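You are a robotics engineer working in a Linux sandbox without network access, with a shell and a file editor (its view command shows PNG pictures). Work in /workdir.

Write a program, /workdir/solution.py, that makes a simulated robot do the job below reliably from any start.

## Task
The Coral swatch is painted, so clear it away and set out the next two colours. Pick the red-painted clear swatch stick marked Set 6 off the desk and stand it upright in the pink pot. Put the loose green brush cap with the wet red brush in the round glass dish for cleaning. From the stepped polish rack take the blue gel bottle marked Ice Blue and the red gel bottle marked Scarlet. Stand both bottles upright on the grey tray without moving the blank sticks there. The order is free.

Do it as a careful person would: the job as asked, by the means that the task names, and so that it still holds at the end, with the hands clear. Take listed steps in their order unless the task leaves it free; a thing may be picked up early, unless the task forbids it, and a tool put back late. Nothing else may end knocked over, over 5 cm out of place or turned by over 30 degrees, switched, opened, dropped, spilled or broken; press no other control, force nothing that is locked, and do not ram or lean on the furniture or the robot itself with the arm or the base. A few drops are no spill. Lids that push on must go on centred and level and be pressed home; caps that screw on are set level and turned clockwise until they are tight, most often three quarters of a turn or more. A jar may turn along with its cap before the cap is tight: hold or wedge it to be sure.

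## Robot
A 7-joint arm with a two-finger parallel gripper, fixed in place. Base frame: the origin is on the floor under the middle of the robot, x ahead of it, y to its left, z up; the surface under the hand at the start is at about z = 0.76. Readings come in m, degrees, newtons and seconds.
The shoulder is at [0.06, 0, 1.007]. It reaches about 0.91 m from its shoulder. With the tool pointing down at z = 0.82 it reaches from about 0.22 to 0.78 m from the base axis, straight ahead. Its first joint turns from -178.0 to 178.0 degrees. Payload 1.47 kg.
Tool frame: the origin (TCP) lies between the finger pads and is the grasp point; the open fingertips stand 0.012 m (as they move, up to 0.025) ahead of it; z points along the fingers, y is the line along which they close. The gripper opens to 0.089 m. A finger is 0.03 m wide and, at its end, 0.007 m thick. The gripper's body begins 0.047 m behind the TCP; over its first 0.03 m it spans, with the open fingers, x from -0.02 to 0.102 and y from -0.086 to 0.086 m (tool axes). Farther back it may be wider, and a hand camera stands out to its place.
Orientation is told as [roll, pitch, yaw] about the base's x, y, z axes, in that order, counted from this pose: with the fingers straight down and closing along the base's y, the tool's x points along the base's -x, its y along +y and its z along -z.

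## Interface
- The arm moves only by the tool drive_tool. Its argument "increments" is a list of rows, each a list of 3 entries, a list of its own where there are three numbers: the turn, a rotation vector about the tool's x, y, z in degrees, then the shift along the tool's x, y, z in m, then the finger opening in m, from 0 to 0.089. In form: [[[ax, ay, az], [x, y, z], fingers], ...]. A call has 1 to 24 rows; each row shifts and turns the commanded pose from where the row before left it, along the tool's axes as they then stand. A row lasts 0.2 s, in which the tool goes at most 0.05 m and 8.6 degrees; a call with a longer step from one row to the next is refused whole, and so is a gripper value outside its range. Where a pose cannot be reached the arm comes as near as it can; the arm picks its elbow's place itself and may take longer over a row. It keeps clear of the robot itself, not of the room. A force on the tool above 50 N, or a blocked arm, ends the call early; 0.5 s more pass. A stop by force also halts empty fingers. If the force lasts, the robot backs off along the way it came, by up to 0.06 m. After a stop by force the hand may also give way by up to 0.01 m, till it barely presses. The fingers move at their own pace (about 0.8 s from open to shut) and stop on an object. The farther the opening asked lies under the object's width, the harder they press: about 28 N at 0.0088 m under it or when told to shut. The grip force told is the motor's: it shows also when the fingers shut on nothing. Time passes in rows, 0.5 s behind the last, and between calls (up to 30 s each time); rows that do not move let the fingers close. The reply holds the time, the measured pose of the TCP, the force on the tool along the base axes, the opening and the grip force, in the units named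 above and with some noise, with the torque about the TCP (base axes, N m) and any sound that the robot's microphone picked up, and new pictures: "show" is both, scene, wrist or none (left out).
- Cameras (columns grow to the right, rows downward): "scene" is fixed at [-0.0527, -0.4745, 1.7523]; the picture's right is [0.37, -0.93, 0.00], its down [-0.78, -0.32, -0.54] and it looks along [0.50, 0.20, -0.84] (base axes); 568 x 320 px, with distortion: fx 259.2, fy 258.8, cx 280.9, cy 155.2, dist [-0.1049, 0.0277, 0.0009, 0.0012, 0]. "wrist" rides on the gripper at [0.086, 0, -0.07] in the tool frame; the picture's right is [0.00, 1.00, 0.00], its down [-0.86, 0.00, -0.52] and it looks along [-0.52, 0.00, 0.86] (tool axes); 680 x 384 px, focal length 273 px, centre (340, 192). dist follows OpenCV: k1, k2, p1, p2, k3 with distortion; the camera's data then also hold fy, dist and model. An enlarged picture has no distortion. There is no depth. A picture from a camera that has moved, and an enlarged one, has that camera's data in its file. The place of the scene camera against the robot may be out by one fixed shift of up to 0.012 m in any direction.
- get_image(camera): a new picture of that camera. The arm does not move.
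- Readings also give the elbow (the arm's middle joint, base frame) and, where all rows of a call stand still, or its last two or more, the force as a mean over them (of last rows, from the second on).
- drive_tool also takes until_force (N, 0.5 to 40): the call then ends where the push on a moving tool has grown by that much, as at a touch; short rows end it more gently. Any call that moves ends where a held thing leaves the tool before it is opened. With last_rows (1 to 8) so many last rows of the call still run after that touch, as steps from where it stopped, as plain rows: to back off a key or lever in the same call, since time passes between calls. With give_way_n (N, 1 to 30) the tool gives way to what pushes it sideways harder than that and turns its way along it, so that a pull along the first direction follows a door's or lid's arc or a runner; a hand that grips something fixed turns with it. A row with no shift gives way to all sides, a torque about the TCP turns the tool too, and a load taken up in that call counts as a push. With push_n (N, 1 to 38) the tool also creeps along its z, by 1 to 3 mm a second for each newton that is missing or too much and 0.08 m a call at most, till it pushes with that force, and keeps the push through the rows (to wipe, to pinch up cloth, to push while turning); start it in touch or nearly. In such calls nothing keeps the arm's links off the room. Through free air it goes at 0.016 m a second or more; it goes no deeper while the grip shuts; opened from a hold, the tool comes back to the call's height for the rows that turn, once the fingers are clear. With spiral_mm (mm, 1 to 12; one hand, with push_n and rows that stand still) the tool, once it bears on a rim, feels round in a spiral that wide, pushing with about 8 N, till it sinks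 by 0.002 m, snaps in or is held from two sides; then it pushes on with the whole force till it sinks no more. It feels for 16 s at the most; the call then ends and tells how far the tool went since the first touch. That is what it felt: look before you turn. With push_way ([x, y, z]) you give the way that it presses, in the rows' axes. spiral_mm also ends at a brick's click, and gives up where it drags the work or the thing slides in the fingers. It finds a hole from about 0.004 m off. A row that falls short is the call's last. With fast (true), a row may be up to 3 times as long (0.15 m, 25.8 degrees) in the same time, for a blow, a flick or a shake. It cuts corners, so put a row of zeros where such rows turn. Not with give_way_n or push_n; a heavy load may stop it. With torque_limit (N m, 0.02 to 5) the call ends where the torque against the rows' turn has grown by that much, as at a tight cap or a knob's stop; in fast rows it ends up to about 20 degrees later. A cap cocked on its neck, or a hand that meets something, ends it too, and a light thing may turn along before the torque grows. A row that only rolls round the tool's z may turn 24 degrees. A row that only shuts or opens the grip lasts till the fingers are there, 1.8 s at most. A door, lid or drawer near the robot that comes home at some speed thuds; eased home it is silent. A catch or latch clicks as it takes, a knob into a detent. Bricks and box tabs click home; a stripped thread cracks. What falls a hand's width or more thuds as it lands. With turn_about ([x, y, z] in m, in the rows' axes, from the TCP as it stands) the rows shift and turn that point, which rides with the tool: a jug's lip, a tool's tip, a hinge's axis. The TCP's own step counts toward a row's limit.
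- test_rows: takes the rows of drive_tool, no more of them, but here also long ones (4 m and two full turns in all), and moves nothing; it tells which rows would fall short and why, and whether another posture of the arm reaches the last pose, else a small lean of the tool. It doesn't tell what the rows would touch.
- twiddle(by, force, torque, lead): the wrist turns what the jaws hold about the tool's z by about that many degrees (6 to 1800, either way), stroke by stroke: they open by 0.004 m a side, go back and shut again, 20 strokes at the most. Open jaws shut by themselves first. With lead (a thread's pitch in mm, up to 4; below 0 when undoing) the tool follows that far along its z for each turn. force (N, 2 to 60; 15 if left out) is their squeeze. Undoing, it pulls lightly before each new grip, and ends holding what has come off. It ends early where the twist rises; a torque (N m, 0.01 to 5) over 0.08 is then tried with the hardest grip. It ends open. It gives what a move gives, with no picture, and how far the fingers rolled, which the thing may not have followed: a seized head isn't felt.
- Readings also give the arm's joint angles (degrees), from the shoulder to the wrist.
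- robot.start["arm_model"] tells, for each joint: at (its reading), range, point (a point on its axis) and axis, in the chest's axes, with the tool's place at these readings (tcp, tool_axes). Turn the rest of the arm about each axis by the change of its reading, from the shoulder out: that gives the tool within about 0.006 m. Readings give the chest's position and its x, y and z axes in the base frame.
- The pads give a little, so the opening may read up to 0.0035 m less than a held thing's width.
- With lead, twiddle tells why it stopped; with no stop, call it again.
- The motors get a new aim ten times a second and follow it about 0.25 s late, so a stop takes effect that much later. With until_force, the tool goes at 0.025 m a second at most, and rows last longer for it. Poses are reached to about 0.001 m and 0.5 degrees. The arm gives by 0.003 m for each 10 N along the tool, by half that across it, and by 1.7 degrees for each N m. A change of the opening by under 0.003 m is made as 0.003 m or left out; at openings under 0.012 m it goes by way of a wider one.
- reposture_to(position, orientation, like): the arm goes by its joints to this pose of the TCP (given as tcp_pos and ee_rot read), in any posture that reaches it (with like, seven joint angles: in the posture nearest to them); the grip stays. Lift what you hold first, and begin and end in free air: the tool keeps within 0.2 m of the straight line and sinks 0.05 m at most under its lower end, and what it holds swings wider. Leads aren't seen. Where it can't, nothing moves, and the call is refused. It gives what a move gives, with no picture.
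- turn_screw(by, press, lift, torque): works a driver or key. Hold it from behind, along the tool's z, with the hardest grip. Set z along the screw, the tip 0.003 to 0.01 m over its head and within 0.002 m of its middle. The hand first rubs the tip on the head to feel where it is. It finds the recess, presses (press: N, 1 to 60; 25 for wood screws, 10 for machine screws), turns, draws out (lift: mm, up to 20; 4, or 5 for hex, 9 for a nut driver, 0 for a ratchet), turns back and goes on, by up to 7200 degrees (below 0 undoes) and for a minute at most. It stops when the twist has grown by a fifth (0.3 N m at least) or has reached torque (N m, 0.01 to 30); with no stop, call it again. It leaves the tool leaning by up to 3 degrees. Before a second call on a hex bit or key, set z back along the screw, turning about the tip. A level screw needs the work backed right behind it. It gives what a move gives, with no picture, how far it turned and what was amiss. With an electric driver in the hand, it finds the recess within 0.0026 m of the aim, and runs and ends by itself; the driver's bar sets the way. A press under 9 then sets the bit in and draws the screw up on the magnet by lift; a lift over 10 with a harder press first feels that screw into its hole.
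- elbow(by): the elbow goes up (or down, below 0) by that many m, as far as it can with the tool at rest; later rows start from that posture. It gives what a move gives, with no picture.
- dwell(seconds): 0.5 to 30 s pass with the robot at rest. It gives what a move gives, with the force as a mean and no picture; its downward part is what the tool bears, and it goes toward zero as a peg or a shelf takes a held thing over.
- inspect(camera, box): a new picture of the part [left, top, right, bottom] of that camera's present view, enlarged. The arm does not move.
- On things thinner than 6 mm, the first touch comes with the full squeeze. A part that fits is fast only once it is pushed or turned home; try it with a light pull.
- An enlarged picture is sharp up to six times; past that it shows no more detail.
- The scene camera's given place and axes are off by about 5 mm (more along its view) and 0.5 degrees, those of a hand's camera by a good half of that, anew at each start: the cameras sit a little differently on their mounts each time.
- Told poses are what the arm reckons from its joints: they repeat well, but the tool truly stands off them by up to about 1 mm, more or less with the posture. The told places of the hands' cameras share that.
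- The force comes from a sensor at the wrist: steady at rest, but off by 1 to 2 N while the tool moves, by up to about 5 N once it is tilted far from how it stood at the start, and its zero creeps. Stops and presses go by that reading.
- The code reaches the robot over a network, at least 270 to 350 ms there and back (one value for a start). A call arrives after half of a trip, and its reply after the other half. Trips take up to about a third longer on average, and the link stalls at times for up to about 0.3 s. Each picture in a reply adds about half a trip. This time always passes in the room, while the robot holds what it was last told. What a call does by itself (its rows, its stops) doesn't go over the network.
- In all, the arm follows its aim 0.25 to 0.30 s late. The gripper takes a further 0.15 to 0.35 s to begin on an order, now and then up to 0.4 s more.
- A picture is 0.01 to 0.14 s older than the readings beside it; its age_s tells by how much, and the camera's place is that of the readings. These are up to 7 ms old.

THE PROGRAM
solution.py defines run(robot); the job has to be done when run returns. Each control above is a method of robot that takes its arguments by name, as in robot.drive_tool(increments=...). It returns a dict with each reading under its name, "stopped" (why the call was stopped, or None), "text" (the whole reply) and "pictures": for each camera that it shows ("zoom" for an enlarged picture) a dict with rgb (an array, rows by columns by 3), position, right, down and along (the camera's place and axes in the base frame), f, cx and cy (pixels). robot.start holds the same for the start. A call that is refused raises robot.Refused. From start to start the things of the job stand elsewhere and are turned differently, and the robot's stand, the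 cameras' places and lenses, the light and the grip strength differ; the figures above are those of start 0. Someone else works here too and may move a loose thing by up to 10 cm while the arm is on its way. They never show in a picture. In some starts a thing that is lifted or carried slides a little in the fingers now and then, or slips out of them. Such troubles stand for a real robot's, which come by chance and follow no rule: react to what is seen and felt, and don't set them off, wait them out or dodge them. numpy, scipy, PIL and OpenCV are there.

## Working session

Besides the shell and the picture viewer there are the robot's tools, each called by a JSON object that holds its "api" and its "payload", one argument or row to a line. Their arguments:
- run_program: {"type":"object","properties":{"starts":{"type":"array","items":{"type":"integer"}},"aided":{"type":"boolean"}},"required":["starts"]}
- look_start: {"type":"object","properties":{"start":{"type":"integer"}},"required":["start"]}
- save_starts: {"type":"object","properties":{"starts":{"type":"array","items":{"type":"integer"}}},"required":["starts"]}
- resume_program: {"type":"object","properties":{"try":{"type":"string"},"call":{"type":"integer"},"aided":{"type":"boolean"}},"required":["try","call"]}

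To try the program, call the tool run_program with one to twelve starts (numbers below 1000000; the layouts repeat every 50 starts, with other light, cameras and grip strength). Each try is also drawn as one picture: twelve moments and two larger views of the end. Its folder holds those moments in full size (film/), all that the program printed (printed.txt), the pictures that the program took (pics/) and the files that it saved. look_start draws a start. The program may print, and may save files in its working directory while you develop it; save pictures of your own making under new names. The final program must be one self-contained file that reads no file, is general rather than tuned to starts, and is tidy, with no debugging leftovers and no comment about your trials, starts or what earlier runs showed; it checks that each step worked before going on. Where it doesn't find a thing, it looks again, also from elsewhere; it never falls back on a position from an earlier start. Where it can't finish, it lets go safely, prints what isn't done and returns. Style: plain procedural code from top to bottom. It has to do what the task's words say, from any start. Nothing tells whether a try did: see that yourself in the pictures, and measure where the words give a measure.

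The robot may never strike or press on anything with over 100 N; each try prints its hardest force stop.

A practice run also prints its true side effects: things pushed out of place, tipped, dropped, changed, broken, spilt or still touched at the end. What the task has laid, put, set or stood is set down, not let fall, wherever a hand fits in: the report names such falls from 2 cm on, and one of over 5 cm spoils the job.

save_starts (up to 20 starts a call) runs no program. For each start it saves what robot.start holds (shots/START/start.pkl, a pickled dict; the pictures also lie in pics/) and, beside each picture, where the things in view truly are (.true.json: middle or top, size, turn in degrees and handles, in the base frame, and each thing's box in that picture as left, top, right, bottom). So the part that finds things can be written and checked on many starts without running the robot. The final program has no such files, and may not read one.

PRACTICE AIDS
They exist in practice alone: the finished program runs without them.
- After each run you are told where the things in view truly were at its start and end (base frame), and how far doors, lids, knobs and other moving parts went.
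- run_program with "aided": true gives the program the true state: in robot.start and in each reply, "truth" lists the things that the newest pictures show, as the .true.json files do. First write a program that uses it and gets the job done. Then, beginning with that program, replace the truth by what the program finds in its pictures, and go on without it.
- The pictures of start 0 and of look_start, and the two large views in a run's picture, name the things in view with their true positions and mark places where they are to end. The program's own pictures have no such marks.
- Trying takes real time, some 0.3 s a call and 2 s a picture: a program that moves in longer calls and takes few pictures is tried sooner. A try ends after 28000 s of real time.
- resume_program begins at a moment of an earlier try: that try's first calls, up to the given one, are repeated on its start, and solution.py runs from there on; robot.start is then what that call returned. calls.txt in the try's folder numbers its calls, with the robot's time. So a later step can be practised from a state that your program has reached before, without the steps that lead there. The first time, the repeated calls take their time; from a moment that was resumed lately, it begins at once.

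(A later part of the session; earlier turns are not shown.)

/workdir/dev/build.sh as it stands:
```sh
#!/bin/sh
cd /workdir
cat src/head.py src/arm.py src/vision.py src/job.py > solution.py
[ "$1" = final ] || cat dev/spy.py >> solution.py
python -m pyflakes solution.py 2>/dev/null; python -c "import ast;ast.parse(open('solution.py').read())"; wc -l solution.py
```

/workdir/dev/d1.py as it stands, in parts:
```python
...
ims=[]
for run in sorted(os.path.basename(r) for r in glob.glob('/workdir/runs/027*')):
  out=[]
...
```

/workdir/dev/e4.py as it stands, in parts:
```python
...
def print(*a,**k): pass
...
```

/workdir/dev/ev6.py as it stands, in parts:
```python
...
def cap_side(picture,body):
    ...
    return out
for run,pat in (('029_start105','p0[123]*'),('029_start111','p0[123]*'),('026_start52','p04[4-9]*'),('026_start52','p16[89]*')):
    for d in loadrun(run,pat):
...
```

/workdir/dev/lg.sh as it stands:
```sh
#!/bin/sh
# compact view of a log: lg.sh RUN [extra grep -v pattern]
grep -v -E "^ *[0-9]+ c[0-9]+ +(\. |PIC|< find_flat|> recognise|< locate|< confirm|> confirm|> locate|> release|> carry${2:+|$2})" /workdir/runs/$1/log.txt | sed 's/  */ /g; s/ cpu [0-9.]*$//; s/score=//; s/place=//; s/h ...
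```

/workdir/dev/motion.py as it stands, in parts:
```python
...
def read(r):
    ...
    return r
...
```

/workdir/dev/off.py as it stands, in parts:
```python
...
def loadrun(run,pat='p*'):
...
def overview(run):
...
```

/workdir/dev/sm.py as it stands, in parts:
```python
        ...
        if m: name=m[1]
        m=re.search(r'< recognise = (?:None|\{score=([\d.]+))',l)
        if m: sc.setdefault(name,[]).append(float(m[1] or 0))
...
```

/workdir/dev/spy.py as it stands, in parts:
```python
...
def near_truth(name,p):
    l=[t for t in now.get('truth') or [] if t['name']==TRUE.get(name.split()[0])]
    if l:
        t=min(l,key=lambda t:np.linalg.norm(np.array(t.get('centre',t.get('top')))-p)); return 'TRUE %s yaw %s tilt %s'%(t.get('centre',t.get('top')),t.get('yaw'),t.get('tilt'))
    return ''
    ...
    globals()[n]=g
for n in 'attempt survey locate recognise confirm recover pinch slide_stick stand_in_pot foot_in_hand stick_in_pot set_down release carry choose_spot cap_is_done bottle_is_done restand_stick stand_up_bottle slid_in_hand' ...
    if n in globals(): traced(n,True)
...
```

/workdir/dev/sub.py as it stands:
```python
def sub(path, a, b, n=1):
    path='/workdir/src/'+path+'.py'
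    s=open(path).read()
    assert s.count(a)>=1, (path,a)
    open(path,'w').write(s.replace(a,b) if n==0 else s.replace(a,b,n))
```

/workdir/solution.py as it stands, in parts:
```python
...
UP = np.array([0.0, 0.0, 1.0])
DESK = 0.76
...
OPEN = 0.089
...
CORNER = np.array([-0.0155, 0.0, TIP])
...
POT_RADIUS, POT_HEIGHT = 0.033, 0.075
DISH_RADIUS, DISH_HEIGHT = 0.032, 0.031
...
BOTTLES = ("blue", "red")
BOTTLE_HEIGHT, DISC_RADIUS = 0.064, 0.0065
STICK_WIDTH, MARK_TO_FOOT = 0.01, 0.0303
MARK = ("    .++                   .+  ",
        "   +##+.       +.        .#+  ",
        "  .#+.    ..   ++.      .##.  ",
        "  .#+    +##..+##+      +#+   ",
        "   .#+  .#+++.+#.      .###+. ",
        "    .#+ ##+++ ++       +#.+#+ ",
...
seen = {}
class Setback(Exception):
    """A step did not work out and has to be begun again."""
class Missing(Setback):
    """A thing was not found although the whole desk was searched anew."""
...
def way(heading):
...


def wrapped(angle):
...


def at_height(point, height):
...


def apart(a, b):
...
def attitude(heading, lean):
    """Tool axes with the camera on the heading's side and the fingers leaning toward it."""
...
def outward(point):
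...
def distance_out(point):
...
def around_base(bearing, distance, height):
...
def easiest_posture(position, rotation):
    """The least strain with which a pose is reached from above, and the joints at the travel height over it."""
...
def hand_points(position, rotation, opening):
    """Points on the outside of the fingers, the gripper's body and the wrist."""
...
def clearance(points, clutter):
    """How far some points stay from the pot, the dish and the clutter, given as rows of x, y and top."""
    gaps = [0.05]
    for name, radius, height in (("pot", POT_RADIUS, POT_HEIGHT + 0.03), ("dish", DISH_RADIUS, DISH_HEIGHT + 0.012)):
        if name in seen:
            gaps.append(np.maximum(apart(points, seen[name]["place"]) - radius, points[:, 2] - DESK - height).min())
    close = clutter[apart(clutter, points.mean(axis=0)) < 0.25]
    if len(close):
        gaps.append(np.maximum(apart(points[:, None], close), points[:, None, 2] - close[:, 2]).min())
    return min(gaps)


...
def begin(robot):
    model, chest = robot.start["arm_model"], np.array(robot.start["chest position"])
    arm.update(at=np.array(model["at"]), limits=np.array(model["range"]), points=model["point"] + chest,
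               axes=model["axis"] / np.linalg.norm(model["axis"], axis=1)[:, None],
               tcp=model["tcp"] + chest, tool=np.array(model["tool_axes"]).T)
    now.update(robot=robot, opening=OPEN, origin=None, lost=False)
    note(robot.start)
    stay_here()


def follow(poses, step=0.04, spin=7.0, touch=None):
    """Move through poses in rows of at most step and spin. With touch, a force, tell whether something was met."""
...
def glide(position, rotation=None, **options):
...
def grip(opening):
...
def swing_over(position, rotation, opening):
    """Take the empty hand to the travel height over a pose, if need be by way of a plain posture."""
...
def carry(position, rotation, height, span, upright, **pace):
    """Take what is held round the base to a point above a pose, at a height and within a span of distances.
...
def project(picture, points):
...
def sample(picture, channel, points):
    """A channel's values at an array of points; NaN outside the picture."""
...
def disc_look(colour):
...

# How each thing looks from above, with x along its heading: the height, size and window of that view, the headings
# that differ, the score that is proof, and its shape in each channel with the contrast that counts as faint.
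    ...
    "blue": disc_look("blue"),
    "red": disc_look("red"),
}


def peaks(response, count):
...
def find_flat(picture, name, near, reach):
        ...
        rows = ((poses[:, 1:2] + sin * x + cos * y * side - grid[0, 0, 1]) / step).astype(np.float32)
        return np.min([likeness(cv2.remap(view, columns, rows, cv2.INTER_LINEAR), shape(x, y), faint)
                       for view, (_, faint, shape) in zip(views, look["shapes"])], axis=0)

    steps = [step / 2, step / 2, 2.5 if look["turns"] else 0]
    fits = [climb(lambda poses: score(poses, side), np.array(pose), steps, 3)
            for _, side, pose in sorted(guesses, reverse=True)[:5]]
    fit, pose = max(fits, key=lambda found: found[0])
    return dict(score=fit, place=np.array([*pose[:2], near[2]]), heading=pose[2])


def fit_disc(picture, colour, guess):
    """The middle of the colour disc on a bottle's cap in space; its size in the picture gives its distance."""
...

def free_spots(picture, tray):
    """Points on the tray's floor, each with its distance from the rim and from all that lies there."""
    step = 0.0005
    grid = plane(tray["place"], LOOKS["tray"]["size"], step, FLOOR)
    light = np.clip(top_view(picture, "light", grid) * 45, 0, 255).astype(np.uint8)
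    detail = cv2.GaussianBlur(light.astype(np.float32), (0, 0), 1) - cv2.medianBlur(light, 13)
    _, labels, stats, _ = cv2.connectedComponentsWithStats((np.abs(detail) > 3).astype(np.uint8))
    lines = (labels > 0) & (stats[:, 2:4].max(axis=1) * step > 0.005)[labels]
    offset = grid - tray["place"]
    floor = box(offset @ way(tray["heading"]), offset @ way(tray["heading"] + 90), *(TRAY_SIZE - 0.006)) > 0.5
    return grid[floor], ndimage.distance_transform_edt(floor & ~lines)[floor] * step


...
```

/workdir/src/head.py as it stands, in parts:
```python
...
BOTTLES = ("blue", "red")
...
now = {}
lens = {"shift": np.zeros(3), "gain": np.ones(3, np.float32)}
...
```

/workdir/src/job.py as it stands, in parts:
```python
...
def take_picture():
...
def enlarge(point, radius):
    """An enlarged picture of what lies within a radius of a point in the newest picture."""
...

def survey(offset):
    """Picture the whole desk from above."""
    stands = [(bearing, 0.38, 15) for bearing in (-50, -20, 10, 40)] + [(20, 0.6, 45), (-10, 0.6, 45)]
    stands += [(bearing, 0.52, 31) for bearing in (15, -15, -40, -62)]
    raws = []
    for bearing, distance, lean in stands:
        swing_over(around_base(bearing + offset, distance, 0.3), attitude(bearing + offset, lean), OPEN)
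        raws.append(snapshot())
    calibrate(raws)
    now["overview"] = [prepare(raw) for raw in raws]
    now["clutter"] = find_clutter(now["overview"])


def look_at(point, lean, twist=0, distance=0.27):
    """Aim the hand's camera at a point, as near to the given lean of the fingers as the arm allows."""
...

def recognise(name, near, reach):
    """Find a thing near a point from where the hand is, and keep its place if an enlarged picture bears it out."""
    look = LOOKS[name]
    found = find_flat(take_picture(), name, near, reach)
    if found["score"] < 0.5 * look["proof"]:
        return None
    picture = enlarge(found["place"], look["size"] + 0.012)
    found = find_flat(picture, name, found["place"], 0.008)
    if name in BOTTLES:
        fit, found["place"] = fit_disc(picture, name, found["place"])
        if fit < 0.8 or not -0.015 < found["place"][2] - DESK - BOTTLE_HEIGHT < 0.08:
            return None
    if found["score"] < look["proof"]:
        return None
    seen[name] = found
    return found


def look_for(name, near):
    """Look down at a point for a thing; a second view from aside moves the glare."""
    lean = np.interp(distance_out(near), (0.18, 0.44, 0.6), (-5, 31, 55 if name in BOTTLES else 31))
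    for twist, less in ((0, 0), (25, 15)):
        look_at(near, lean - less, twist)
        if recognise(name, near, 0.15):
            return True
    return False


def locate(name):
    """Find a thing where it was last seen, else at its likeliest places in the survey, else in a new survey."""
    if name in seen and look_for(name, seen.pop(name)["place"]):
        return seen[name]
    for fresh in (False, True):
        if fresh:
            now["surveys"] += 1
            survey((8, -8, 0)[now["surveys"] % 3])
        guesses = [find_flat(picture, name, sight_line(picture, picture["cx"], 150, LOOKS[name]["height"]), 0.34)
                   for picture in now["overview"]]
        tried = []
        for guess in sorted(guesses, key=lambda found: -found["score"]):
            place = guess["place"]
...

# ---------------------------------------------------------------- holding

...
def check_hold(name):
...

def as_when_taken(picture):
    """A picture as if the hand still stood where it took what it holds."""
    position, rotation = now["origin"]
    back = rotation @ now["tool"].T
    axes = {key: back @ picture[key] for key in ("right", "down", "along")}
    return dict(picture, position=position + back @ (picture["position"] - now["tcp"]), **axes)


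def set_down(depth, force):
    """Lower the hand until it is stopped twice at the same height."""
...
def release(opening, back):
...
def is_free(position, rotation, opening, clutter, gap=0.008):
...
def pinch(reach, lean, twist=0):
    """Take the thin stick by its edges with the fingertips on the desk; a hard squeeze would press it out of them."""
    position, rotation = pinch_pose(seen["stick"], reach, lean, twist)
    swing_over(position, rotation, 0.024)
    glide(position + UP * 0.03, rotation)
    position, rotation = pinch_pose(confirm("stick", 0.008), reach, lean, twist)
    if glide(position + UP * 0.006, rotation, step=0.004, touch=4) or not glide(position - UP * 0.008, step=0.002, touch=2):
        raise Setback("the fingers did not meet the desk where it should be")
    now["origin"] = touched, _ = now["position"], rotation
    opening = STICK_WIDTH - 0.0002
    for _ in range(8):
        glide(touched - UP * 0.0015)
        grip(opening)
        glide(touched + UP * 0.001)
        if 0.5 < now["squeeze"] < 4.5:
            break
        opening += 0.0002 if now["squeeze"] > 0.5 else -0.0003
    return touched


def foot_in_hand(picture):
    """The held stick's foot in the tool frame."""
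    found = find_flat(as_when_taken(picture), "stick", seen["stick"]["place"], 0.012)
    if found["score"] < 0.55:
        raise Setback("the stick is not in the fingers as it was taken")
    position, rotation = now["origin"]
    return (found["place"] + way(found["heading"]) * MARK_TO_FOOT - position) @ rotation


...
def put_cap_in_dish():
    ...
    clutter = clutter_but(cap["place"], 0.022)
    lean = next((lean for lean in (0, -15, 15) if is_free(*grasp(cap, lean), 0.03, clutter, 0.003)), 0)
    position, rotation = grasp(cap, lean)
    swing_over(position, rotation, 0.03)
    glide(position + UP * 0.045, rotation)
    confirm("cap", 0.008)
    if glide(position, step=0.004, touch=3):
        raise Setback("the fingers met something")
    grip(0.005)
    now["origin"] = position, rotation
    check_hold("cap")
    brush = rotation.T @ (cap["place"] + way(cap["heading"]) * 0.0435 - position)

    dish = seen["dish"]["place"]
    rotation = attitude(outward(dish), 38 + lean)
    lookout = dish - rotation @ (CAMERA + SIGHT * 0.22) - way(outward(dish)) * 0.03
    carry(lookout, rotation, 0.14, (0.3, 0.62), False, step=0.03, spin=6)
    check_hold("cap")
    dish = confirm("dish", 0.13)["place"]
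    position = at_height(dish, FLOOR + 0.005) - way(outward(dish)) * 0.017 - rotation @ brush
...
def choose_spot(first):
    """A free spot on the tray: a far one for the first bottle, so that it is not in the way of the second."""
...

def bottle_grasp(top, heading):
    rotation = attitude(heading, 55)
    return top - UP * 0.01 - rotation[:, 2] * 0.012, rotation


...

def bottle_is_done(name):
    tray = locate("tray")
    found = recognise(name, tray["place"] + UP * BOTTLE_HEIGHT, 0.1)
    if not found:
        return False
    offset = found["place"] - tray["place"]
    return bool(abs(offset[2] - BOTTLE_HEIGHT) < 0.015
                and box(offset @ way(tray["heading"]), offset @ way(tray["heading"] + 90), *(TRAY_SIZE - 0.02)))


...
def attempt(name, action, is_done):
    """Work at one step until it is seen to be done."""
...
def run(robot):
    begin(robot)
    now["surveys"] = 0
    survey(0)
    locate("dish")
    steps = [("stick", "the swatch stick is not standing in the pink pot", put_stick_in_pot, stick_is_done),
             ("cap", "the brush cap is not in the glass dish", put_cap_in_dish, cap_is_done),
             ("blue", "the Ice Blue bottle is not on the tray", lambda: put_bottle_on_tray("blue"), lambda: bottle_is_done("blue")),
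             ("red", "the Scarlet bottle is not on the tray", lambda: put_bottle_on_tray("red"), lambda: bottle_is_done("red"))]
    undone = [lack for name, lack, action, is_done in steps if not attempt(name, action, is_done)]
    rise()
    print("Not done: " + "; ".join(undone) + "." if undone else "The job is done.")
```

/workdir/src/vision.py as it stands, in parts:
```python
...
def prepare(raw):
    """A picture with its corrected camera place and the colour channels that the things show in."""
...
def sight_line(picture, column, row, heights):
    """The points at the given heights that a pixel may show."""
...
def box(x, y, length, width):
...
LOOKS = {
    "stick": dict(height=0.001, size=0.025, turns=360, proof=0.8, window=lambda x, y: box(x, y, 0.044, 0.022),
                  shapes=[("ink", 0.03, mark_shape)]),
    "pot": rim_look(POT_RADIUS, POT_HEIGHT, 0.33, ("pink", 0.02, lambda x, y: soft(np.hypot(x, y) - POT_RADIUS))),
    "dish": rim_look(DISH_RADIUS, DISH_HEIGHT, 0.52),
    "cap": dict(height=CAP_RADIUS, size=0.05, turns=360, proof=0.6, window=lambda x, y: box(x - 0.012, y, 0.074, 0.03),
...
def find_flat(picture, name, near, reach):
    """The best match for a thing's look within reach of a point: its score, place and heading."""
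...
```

```bash
cd /workdir && cat > dev/ev7.py <<'EOF'
src=open('/workdir/dev/ev6.py').read(); exec(src[:src.index('for run,pat')])
Z=[]
for run in ('029_start105','029_start111'):
    for d in loadrun(run,'p0[23]*_z'):
        lens.update(d['lens']); pic=prepare(d['pic']); name=d['name'].split('_')[1]
        if name in BOTTLES and d['name'].count('_')==2: Z.append((pic,name,sight_line(pic,pic['cx'],pic['cy'],0.008)))
for L,W in ((0.029,0.022),(0.029,0.02),(0.031,0.022),(0.031,0.02),(0.029,0.024)):
    for c in BOTTLES: LOOKS['fallen '+c]['shapes']=[(c,0.15,lambda x,y: box(x,y,L,W))]
    r=[]
    for pic,name,_ in Z:
        ys,xs=np.nonzero(cv2.blur(pic[name],(9,9))>0.3); p=sight_line(pic,np.median(xs),np.median(ys),0.008)
        r.append(find_flat(pic,'fallen '+name,p,0.01)['score'])
    print(L,W,np.round(r,2))
for c in BOTTLES: LOOKS['fallen '+c]['shapes']=[(c,0.15,lambda x,y: box(x,y,0.029,0.021))]
for d in loadrun('026_start52','p04[4-9]*')+loadrun('026_start52','p16[89]*'):
    lens.update(d['lens']); pic=prepare(d['pic'])
    f=find_flat(pic,'fallen blue',np.array([0.838,0.2,0.773]),0.02); print(d['name'],round(f['score'],2),f['place'],round(f['heading']),cap_side(pic,f))
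for run in sorted(glob.glob('runs/027*'))[:5]:
    S,T=overview(run[5:])
    for name in BOTTLES:
        g=[find_flat(p,'fallen '+name,sight_line(p,p['cx'],150,0.015),0.34) for p in now['overview']]
        print(run[-2:],name,[('%.2f'%f['score'],*f['place'][:2].round(2).tolist()) for f in sorted(g,key=lambda f:-f['score'])[:4]])
EOF
python dev/ev7.py
```

```text
0.029 0.022 [0.81 0.79 0.74 0.83 0.79 0.71 0.78 0.78 0.72 0.8  0.7  0.66]
0.029 0.02 [0.79 0.78 0.73 0.78 0.73 0.66 0.74 0.77 0.68 0.73 0.63 0.62]
0.031 0.022 [0.82 0.8  0.77 0.83 0.8  0.75 0.78 0.79 0.73 0.8  0.73 0.67]
0.031 0.02 [0.8  0.79 0.76 0.79 0.74 0.69 0.75 0.78 0.7  0.73 0.65 0.61]
0.029 0.024 [0.77 0.74 0.69 0.79 0.8  0.69 0.74 0.73 0.75 0.77 0.7  0.7 ]
p044_blue_locate_rec 0.73 [0.8395 0.2027 0.773 ] 93 ['0.14(-8)', '0.03(8)', '0.03(6)', '0.01(-2)']
p045_blue_locate_rec_z 0.76 [0.8398 0.2025 0.773 ] 92 ['0.29(-2)', '0.02(8)', '0.01(-4)', '0.02(8)']
p046_blue_locate_rec 0.75 [0.838 0.202 0.773] 92 ['0.16(0)', '0.02(-8)', '0.04(0)', '0.01(8)']
p047_blue_locate_rec_z 0.79 [0.8383 0.202  0.773 ] 91 ['0.19(-8)', '0.01(-4)', '0.03(6)', '0.01(8)']
p048_blue_locate_rec 0.75 [0.8392 0.2026 0.773 ] 92 ['0.13(-6)', '0.02(8)', '0.03(8)', '0.01(-4)']
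p049_blue_locate_rec_z 0.76 [0.8394 0.2026 0.773 ] 92 ['0.29(-2)', '0.02(-6)', '0.01(2)', '0.01(-2)']
p168_red_locate_rec 0.77 [0.8375 0.2014 0.773 ] 91 ['0.20(-2)', '0.02(-6)', '0.03(8)', '0.01(8)']
p169_red_locate_rec_z 0.0 [0.838 0.18  0.773] 170 ['0.00(0)', '0.00(0)', '0.00(0)', '0.00(0)']
53 blue [('0.51', 0.84, 0.18), ('0.44', 0.84, 0.18), ('0.41', 0.84, 0.18), ('0.17', 0.7, -0.06)]
53 red [('0.62', 0.93, 0.16), ('0.60', 0.94, 0.13), ('0.36', 0.64, -0.08), ('0.31', 0.65, -0.12)]
54 blue [('0.50', 0.84, 0.18), ('0.43', 0.84, 0.18), ('0.41', 0.84, 0.18), ('0.12', 0.51, 0.4)]
54 red [('0.59', 0.93, 0.16), ('0.56', 0.94, 0.13), ('0.32', 0.65, -0.11), ('0.31', 0.56, -0.32)]
56 blue [('0.53', 0.84, 0.18), ('0.45', 0.84, 0.18), ('0.45', 0.84, 0.18), ('0.14', 0.51, 0.41)]
56 red [('0.61', 0.94, 0.16), ('0.57', 0.94, 0.13), ('0.32', 0.65, -0.11), ('0.31', 0.56, -0.32)]
57 blue [('0.53', 0.84, 0.18), ('0.47', 0.84, 0.18), ('0.46', 0.84, 0.18), ('0.15', 0.51, 0.41)]
57 red [('0.61', 0.93, 0.16), ('0.61', 0.93, 0.13), ('0.36', 0.65, -0.11), ('0.34', 0.65, -0.12)]
58 blue [('0.52', 0.84, 0.18), ('0.47', 0.84, 0.18), ('0.46', 0.84, 0.18), ('0.12', 0.7, -0.06)]
58 red [('0.61', 0.94, 0.16), ('0.60', 0.94, 0.13), ('0.36', 0.65, -0.12), ('0.33', 0.65, -0.12)]
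```

```bash
cd /workdir && cp -r src dev/src_028 && python - <<'EOF'
import sys; sys.path.insert(0,'dev')
from sub import sub
sub('head','''BOTTLE_HEIGHT, DISC_RADIUS = 0.064, 0.0065
''','''BOTTLE_HEIGHT, DISC_RADIUS = 0.064, 0.0065
BODY_LENGTH, BODY_WIDTH, BODY_DEPTH = 0.031, 0.0225, 0.016
''')
sub('arm','''    """How far some points stay from the pot, the dish and the clutter, given as rows of x, y and top."""
    gaps = [0.05]
    for name, radius, height in (("pot", POT_RADIUS, POT_HEIGHT + 0.03), ("dish", DISH_RADIUS, DISH_HEIGHT + 0.012)):
        if name in seen:
''','''    """How far some points stay from the things that stand and from the clutter, given as rows of x, y and top."""
    gaps = [0.05]
    standing = [("pot", POT_RADIUS, POT_HEIGHT + 0.03), ("dish", DISH_RADIUS, DISH_HEIGHT + 0.012)]
    for name, radius, height in standing + [(name, BODY_WIDTH / 2, BOTTLE_HEIGHT) for name in BOTTLES]:
        if name in seen and seen[name]["look"] == name:
''')
sub('arm','now.update(robot=robot, opening=OPEN, origin=None, lost=False)','now.update(robot=robot, opening=OPEN, origin=None, lost=False, surveys=0, handled=set())')
sub('vision','''# How each thing looks from above''','''def body_look(colour):
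    return dict(height=0.015, size=0.025, turns=180, proof=0.62, window=lambda x, y: box(x, y, 0.044, 0.036),
                shapes=[(colour, 0.15, lambda x, y: box(x, y, BODY_LENGTH, BODY_WIDTH))])


# How each thing looks from above''')
sub('vision','''    "red": disc_look("red"),
''','''    "red": disc_look("red"),
    "fallen blue": body_look("blue"),
    "fallen red": body_look("red"),
''')
sub('vision','return dict(score=fit, place=np.array([*pose[:2], near[2]]), heading=pose[2])','return dict(look=name, score=fit, place=np.array([*pose[:2], near[2]]), heading=pose[2])')
sub('vision','''def free_spots(''','''def toward_cap(picture, body):
    """The heading from a lying bottle's body to its cap, whose two straight sides show at one end only."""
    x, y = np.meshgrid(np.linspace(0.019, 0.045, 27), np.linspace(-0.011, 0.011, 45))

    def sides(heading):
        points = body["place"] + x[..., None] * way(heading) + y[..., None] * way(heading + 90)
        light = np.nan_to_num(sample(picture, "light", points))
        steps = np.abs(np.median(light[2:] - light[:-2], axis=1))
        return min(steps[3:11].max(), steps[-11:-3].max())

    return max(body["heading"] + np.array([0, 180]), key=lambda end: max(sides(end + off) for off in (-4, 0, 4)))


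def free_spots(''')

s=open('src/job.py').read()
a=s.index('def recognise('); b=s.index('# ---------------------------------------------------------------- holding')
s=s[:a]+'''def recognise(name, near, reach):
    """Find a look near a point from where the hand is, and keep its place if an enlarged picture bears it out."""
    look = LOOKS[name]
    found = find_flat(take_picture(), name, near, reach)
    if found["score"] < 0.5 * look["proof"]:
        return None
    picture = enlarge(found["place"], 0.055 if "fallen" in name else look["size"] + 0.012)
    found = find_flat(picture, name, found["place"], 0.008)
    if found["score"] < look["proof"]:
        return None
    if name in BOTTLES:
        fit, found["place"] = fit_disc(picture, name, found["place"])
        if fit < 0.8 or not -0.015 < found["place"][2] - DESK - BOTTLE_HEIGHT < 0.08:
            return None
    if "fallen" in name:
        found["heading"] = toward_cap(picture, found)
    seen[name.split()[-1]] = found
    return found


def look_for(looks, near):
    """Look down at a point for any of some looks; a second view from aside moves the glare."""
    lean = np.interp(distance_out(near), (0.18, 0.44, 0.6, 0.7), (-5, 31, 31, 55 if looks[0] in BOTTLES else 31))
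    for twist, less in ((0, 0), (25, 15)):
        look_at(at_height(near, LOOKS[looks[0]]["height"]), lean - less, twist)
        if any(recognise(look, at_height(near, LOOKS[look]["height"]), 0.15) for look in looks):
            return True
    return False


def likely_places(looks):
    """The two places, well apart, where the survey shows the best matches."""
    guesses = [find_flat(picture, look, sight_line(picture, picture["cx"], 150, LOOKS[look]["height"]), 0.34)
               for look in looks for picture in now["overview"]]
    places = []
    for guess in sorted(guesses, key=lambda found: -found["score"] / LOOKS[found["look"]]["proof"]):
        place = guess["place"]
        if place[0] > 0.15 and distance_out(place) < 0.95 and all(apart(place, other) > 0.1 for other in places):
            places.append(place)
    return places[:2]


def locate(name):
    """Find a thing where it was last seen, else at its likeliest places in the survey, else in a new survey."""
    looks = [name] + (["fallen " + name] if name in now["handled"] else [])
    if name in seen and look_for(looks, seen.pop(name)["place"]):
        return seen[name]
    for fresh in (False, True):
        if fresh:
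            survey()
        if any(look_for(looks, place) for place in likely_places(looks)):
            return seen[name]
    raise Missing(f"the {name} is nowhere to be seen")


def confirm(name, play):
    """Look at a thing once more just before the hand gets there."""
    before = seen[name]
    found = recognise(before["look"], before["place"], 0.12) or recognise(before["look"], before["place"], 0.02)
    if not found:
        raise Setback(f"the {name} is no longer in sight")
    if apart(found["place"], before["place"]) > play or abs(wrapped(found["heading"] - before["heading"])) > 12:
        raise Setback(f"the {name} has been moved")
    return found


def triangulate(name):
    """Find how high a thing lies from two views side by side."""
    start, lines = now["position"], []
    for aside in (-0.05, 0.05):
        glide(start + now["rotation"][:, 1] * aside)
        place = confirm(name, 0.03)["place"]
        lines.append(sight_line(now["close-up"], *project(now["close-up"], place), np.arange(0.008, 0.1, 0.001)))
    seen[name]["place"] = np.mean(lines, axis=0)[np.argmin(apart(*lines))]
    return seen[name]


def clutter_but(places, radius):
    """The clutter without the thing that is to be picked, and without the pot and the dish, which are known better."""
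    keep = apart(now["clutter"][:, None], np.atleast_2d(places)).min(axis=1) > radius
    for name in ("pot", "dish"):
        if name in seen:
            keep &= apart(now["clutter"], seen[name]["place"]) > 0.05
    return now["clutter"][keep]


'''+s[b:]
a=s.index('def bottle_grasp('); b=s.index('def bottle_is_done(')
s=s[:a]+'''def take_standing(name):
    """Take a bottle by its cap from the front. Gives the fingers' lean and the cap's top in the tool frame."""
    heading = outward(seen[name]["place"])

    def grasp(bottle, lean):
        rotation = attitude(heading, lean)
        return bottle["place"] - UP * 0.01 - rotation[:, 2] * 0.012, rotation

    lean = next((lean for lean in (55, 40) if easiest_posture(*grasp(seen[name], lean))[0] < 110), 25)
    position, rotation = grasp(seen[name], lean)
    hover = position - rotation[:, 2] * 0.035 + UP * 0.025
    swing_over(hover - way(heading) * 0.04 * (lean == 55), rotation, 0.032)
    glide(hover, rotation)
    position, rotation = grasp(confirm(name, 0.015), lean)
    follow([(position - rotation[:, 2] * 0.03 + UP * 0.015, rotation), (position, rotation)], step=0.01)
    top = confirm(name, 0.006)["place"]
    take_hold(name, 0.0)
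    return lean, (top - position) @ rotation * [1, 0, 1]


def lying_grasp(bottle, reach, twist, lean):
    """The pose and the opening that set the fingertips down beside a lying bottle, a reach from its body's middle."""
    rotation = attitude(bottle["heading"] + twist, lean)
    lowest = bottle["place"] + way(bottle["heading"]) * reach - UP * BODY_DEPTH / 2
    return lowest - rotation @ (CORNER * [np.sign(lean), 1, 1]), rotation, 0.08 if twist % 180 else 0.036


def take_lying(name, grasp):
    position, rotation, opening = lying_grasp(seen[name], *grasp)
    swing_over(position, rotation, opening)
    glide(position + UP * 0.04, rotation)
    if not glide(position - UP * 0.01, step=0.003, touch=2) or now["position"][2] > position[2] + 0.007:
        raise Setback("the fingers did not get down beside it")
    glide(now["position"] + UP * 0.001)
    take_hold(name, 0.0)


def along_bottle(bottle):
    return bottle["place"] + np.outer(np.linspace(-0.01, 0.045, 6), way(bottle["heading"]))


def lay_in_the_open(name, clutter):
    """Move a lying bottle to a free part of the desk, where the hand has room to stand it up."""
    bottle = seen[name]
    grasps = [(0.017 if twist % 180 else 0, twist, lean) for lean in (0, 30, 45) for twist in (0, 180, 90, -90)]
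    poses = [lying_grasp(bottle, *grasp) for grasp in grasps]
    costs = [easiest_posture(*pose[:2])[0] + 100 * (clearance(hand_points(*pose), clutter) < 0.004) for pose in poses]
    grasp = grasps[np.argmin(costs)]
    for shift, distance, twist in itertools.product((0, -12, 12, -24, 24, -36, 36), (0.5, 0.44, 0.38), (0, 90, -90)):
        bearing = outward(bottle["place"]) + shift
        laid = dict(bottle, place=around_base(bearing, distance, BODY_DEPTH / 2), heading=bearing + twist)
        position, rotation, opening = lying_grasp(laid, *grasp)
        if (laid["place"][0] > 0.28 and abs(wrapped(twist + grasp[1])) <= 90 and clearance(along_bottle(laid), clutter) > 0.025
                and is_free(position, rotation, opening, clutter) and is_free(*lying_grasp(laid, *RIGHTING), clutter, 0.012)):
            break
    else:
        raise Setback("there is no room to stand it up")
    take_lying(name, grasp)
    carry(position, rotation, max(0.13, now["position"][2] - DESK + 0.07), (0.38, 0.56), False, step=0.03, spin=6)
    glide(position + UP * 0.025, step=0.02)
    set_down(0.035, 1.5)
    seen[name] = laid
    release(opening, UP * 0.03)


def take_fallen(name):
    """Take a lying bottle by its cap so that a quarter turn of the hand stands it up; gives what take_standing does."""
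    bottle = triangulate(name)
    clutter = clutter_but(along_bottle(bottle), 0.02)
    if not is_free(*lying_grasp(bottle, *RIGHTING), clutter, 0.003):
        lay_in_the_open(name, clutter)
        locate(name)
        bottle = triangulate(name)
    take_lying(name, RIGHTING)
    position, rotation, _ = lying_grasp(bottle, *RIGHTING)
    top = bottle["place"] + way(bottle["heading"]) * (BOTTLE_HEIGHT - BODY_LENGTH / 2)
    return RIGHTING[2] + 90, (top - position) @ rotation


def put_bottle_on_tray(name):
    spot = choose_spot(name == BOTTLES[0])
    fallen = locate(name)["look"] != name
    now["handled"].add(name)
    lean, top = take_fallen(name) if fallen else take_standing(name)
    glide(now["position"] + UP * 0.07, step=0.01)
    check_hold(name)

    rotation = attitude(outward(spot), lean)
    position = spot + UP * BOTTLE_HEIGHT - rotation @ top
    carry(position, rotation, max(0.145, now["position"][2] - DESK), (0.56, 0.56), fallen, step=0.035, spin=6)
    glide(position + UP * 0.035, step=0.02)
    check_hold(name)
    held = recognise(name, now["position"] + rotation @ top, 0.03)
    if held and apart(held["place"], spot) > 0.002:
        glide(now["position"] + (spot - held["place"]) * [1, 1, 0])
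    if not set_down(0.05, 1.5):
        raise Setback("the bottle did not meet the tray")
    seen[name].update(look=name, place=spot + UP * BOTTLE_HEIGHT)
    release(0.028, UP * 0.03 - rotation[:, 2] * 0.03)


'''+s[b:]
open('src/job.py','w').write(s)
sub('job','''def survey(offset):
    """Picture the whole desk from above."""
''','''def survey():
    """Picture the whole desk from above, each time from somewhat different places."""
    offset = (0, -8, 8)[now["surveys"] % 3]
    now["surveys"] += 1
''')
sub('job','''    now["surveys"] = 0
    survey(0)
''','''    survey()
''')
sub('job','''def as_when_taken(''','''def take_hold(name, opening):
    grip(opening)
    now.update(origin=(now["position"], now["rotation"]), lost=False)
    check_hold(name)


def as_when_taken(''')
sub('job','''    grip(0.005)
    now["origin"] = position, rotation
    check_hold("cap")
''','''    take_hold("cap", 0.005)
''')
sub('job','''    now["origin"] = touched, _ = now["position"], rotation
''','''    touched = now["position"]
    now.update(origin=(touched, rotation), lost=False)
''')
sub('job','''    found = find_flat(as_when_taken(picture), "stick", seen["stick"]["place"], 0.012)
    if found["score"] < 0.55:
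''','''    found, left_behind = (find_flat(view, "stick", seen["stick"]["place"], 0.012) for view in (as_when_taken(picture), picture))
    if found["score"] < max(0.55, left_behind["score"]):
''')
sub('head','''STICK_WIDTH, MARK''','''RIGHTING = (0.044, 0, -30)
STICK_WIDTH, MARK''')
EOF
sed -i "s/restand_stick stand_up_bottle slid_in_hand/restand_stick triangulate take_standing take_fallen take_lying lay_in_the_open/; s/TRUE.get(name.split()\[0\])/TRUE.get(name.split()[-1])/" dev/spy.py
sed -i "s/{score=(\[/{(?:look=[\\\\w ]+ )?score=([/" dev/sm.py; sed -i 's/|survey -?\\d+|/|survey|lay_in_the_open|take_fallen|/; s/m\[1\]!=.survey 0./l.split()[1]!="c0"/' dev/sm.py; grep -n "score=\|survey" dev/sm.py
cat > dev/x5.py <<'EOF'

def _run(robot):
    begin(robot)
    survey()
    rng=np.random.default_rng(int(robot.start['pictures']['wrist']['rgb'].sum()))
    for name in BOTTLES:
        DROPS.append((name,rng.uniform(0.03,0.15) if rng.uniform()<RACK else rng.uniform(0.15,0.95)))
        print(name,DROPS,attempt(name,lambda: put_bottle_on_tray(name),lambda: bottle_is_done(name)))
RACK=0.0
EOF
dev/build.sh; cat dev/x5.py >> solution.py
```

```text
7:        m=re.search(r'< recognise = (?:None|\{(?:look=[\w ]+ )?score=([\d.]+))',l)
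9:        m=re.search(r'< stick_in_pot = \{(?:look=[\w ]+ )?score=([\d.]+).*lean=([\d.]+)',l)
11:        m=re.search(r'> (slide_stick|restand_stick|stand_up\w*|recover \w+|survey|lay_in_the_open|take_fallen|pinch [\d. ]+)',l)
1208 solution.py
```

{"api": "run_program", "payload": {
  "starts": [105],
  "aided": true
}}

```text
start 105: the program ran to its end; ended at 344 s after 232 calls; force stops 0; side effects: none; picture: runs/030_start105/film.png
truly, at the start (base frame, m): brush pot middle [0.42, -0.076, 0.798], turned -173.0 degrees; gel polish bottle middle [0.84, 0.179, 0.785], turned -121.0 degrees; swatch tray top [0.58, -0.595, 0.763], turned -90.0 degrees; gel polish bottle middle [0.908, 0.138, 0.817], turned -106.0 degrees; brush cap middle [0.566, -0.336, 0.768], turned 16.0 degrees; glass dish middle [0.252, -0.579, 0.775], turned 142.0 degrees; marker cap middle [0.517, -0.112, 0.766], turned 17.0 degrees; marker pen middle [0.501, -0.061, 0.766], turned 17.0 degrees; gel polish box lid middle [0.614, -0.058, 0.779], turned to -0.0 degrees (shut 0.0, open 150.0); gel polish box middle [0.616, -0.057, 0.769], turned -72.0 degrees; ten second key middle [0.751, -0.162, 0.851], slid to -0.0 (shut 0.0, open 0.002); low heat key middle [0.757, -0.222, 0.851], slid to -0.0 (shut 0.0, open 0.002); thirty second key middle [0.766, -0.18, 0.855], slid to -0.0 (shut 0.0, open 0.002); sixty second key middle [0.768, -0.201, 0.855], slid to -0.0 (shut 0.0, open 0.002); brush cap middle [0.646, -0.421, 0.794], turned -89.0 degrees; gel polish bottle middle [0.532, -0.471, 0.78], turned 136.0 degrees
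truly, at the end (base frame, m): brush pot middle [0.42, -0.076, 0.798], turned -173.0 degrees; gel polish bottle middle [0.529, -0.634, 0.783], turned -143.0 degrees; swatch tray top [0.58, -0.595, 0.763], turned -90.0 degrees; gel polish bottle middle [0.528, -0.553, 0.783], turned -167.0 degrees; brush cap middle [0.566, -0.336, 0.768], turned 16.0 degrees; glass dish middle [0.252, -0.579, 0.775], turned 142.0 degrees; brush cap middle [0.528, -0.553, 0.797], turned -167.0 degrees; brush cap middle [0.529, -0.634, 0.797], turned -143.0 degrees; swatch stick middle [0.555, -0.597, 0.765], turned 86.0 degrees; swatch stick middle [0.582, -0.595, 0.765], turned 91.0 degrees; swatch tray middle [0.58, -0.595, 0.764], turned -90.0 degrees; swatch stick middle [0.609, -0.597, 0.765], turned 88.0 degrees; gel polish bottle middle [0.532, -0.471, 0.78], turned 136.0 degrees; swatch stick middle [0.636, -0.595, 0.765], turned 93.0 degrees; brush cap middle [0.646, -0.421, 0.794], turned -89.0 degrees; brush cap middle [0.673, -0.42, 0.794], turned 3.0 degrees
truly, parts that move: gel polish box lid turns from 0 (shut) to 150 (open) degrees: -0 at the start, -0 to -0 on the way, -0 at the end; ten second key slides from 0 (shut) to 2 (open) mm: -0 at the start, -0 to -0 on the way, -0 at the end; low heat key slides from 0 (shut) to 2 (open) mm: -0 at the start, -0 to -0 on the way, -0 at the end; thirty second key slides from 0 (shut) to 2 (open) mm: -0 at the start, -0 to -0 on the way, -0 at the end; sixty second key slides from 0 (shut) to 2 (open) mm: -0 at the start, -0 to -0 on the way, -0 at the end; nail tip case lid turns from 0 (shut) to 115 (open) degrees: -0 at the start, -0 to -0 on the way, -0 at the end; cleanser pump slides from 0 (shut) to 12 (open) mm: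 -0 at the start, -0 to -0 on the way, -0 at the end
Setback with the blue: the held thing left the tool.
blue [] True
Setback with the red: the held thing left the tool.
red [] True
t 341.1 pics 68 cpu 14
```

```bash
cd /workdir; sed -i 's/s\/score=\/\/;/s\/look=[a-z ]*score=\/\/; s\/score=\/\/;/' dev/lg.sh; dev/lg.sh 030_start105 '< fit_disc|choose_spot|set_down|attempt' | sed -n '4,34p'
```

```text
 49 c35 < recognise = {0.8867 [ 0.5789 -0.5962 0.764 ] h-0.4} TRUE [0.58, -0.595, 0.764] yaw -90.0 tilt 0
 49 c35 < choose_spot = [ 0.5279 -0.6362 0.764 ]
 57 c41 < recognise = {0.7569 [0.8405 0.1773 0.8298] h0} TRUE [0.84, 0.179, 0.785] yaw -121.0 tilt 0
 57 c41 > take_standing blue
 66 c48 < recognise = {0.7402 [0.8406 0.1775 0.8299] h0} TRUE [0.84, 0.179, 0.785] yaw -121.0 tilt 0
 69 c51 < recognise = {0.7469 [0.8408 0.1773 0.83 ] h0} TRUE [0.84, 0.179, 0.785] yaw -121.0 tilt 0
 73 c53 < take_standing = (55,[0.0083 0. 0.0064])
 76 c55 INJECT ('blue', 0.26065994500830125)
 76 c55 ! carry the held thing left the tool
 76 c55 > recover blue
 86 c59 > choose_spot True
 96 c66 < recognise = {0.8832 [ 0.5789 -0.596 0.764 ] h-0.4} TRUE [0.58, -0.595, 0.764] yaw -90.0 tilt 0
 96 c66 < choose_spot = [ 0.5279 -0.636 0.764 ]
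 105 c72 < recognise = None
 105 c74 < recognise = {0.78 [0.6376 0.1223 0.775 ] h1.9} TRUE [0.644, 0.123, 0.768] yaw -88.0 tilt 90
 105 c74 > take_fallen blue
 105 c74 > triangulate blue
 108 c77 < recognise = {0.8105 [0.6373 0.1231 0.775 ] h1} TRUE [0.644, 0.123, 0.768] yaw -88.0 tilt 90
 111 c80 < recognise = {0.7612 [0.6378 0.1218 0.775 ] h1.5} TRUE [0.644, 0.123, 0.768] yaw -88.0 tilt 90
 111 c80 < triangulate = {0.7612 [0.638 0.1224 0.77 ] h1.5}
 111 c80 > lay_in_the_open blue arr
 111 c80 > take_lying blue (0,0,0)
 137 c92 > set_down 0.035 1.5
 142 c94 < set_down = True
 156 c105 < recognise = None
 156 c107 < recognise = {0.7515 [0.4911 0.0896 0.775 ] h11.5} TRUE [0.497, 0.091, 0.768] yaw -78.0 tilt 90
 156 c107 > triangulate blue
 159 c110 < recognise = {0.7894 [0.4909 0.0902 0.775 ] h12.1} TRUE [0.497, 0.091, 0.768] yaw -78.0 tilt 90
 162 c113 < recognise = {0.731 [0.4914 0.0888 0.775 ] h12.3} TRUE [0.497, 0.091, 0.768] yaw -78.0 tilt 90
 162 c113 < triangulate = {0.731 [0.4912 0.0895 0.77 ] h12.3}
 162 c113 > take_lying blue (0.044,0,-30)
```

```bash
cd /workdir && head -12 dev/x4.py; sed -i 's/^RACK=.*/RACK=1.0/' dev/x5.py; dev/build.sh; cat dev/x5.py >> solution.py
```

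```text
def true_stick():
    take_picture()
    l=[t for t in now['truth'] if t['name']=='swatch stick' and t['centre'][0]<0.54 and t['centre'][1]>-0.5]
    return l[0] if l else None
def trial(lean,reach,press,close,hold):
    t=true_stick()
    if t is None:
        look_at(at_height(now['position'],0),15); t=true_stick()
    h=t['yaw']+180
    st=dict(place=at_height(t['centre'],0.001)+way(h)*(0.05-MARK_TO_FOOT),heading=h)
    p,R=pinch_pose(st,reach,lean)
    if np.linalg.norm(turn_vector(now['rotation'].T@R))>0.5 or apart(p,now['position'])>0.1: swing_over(p,R,0.024)
1208 solution.py
```

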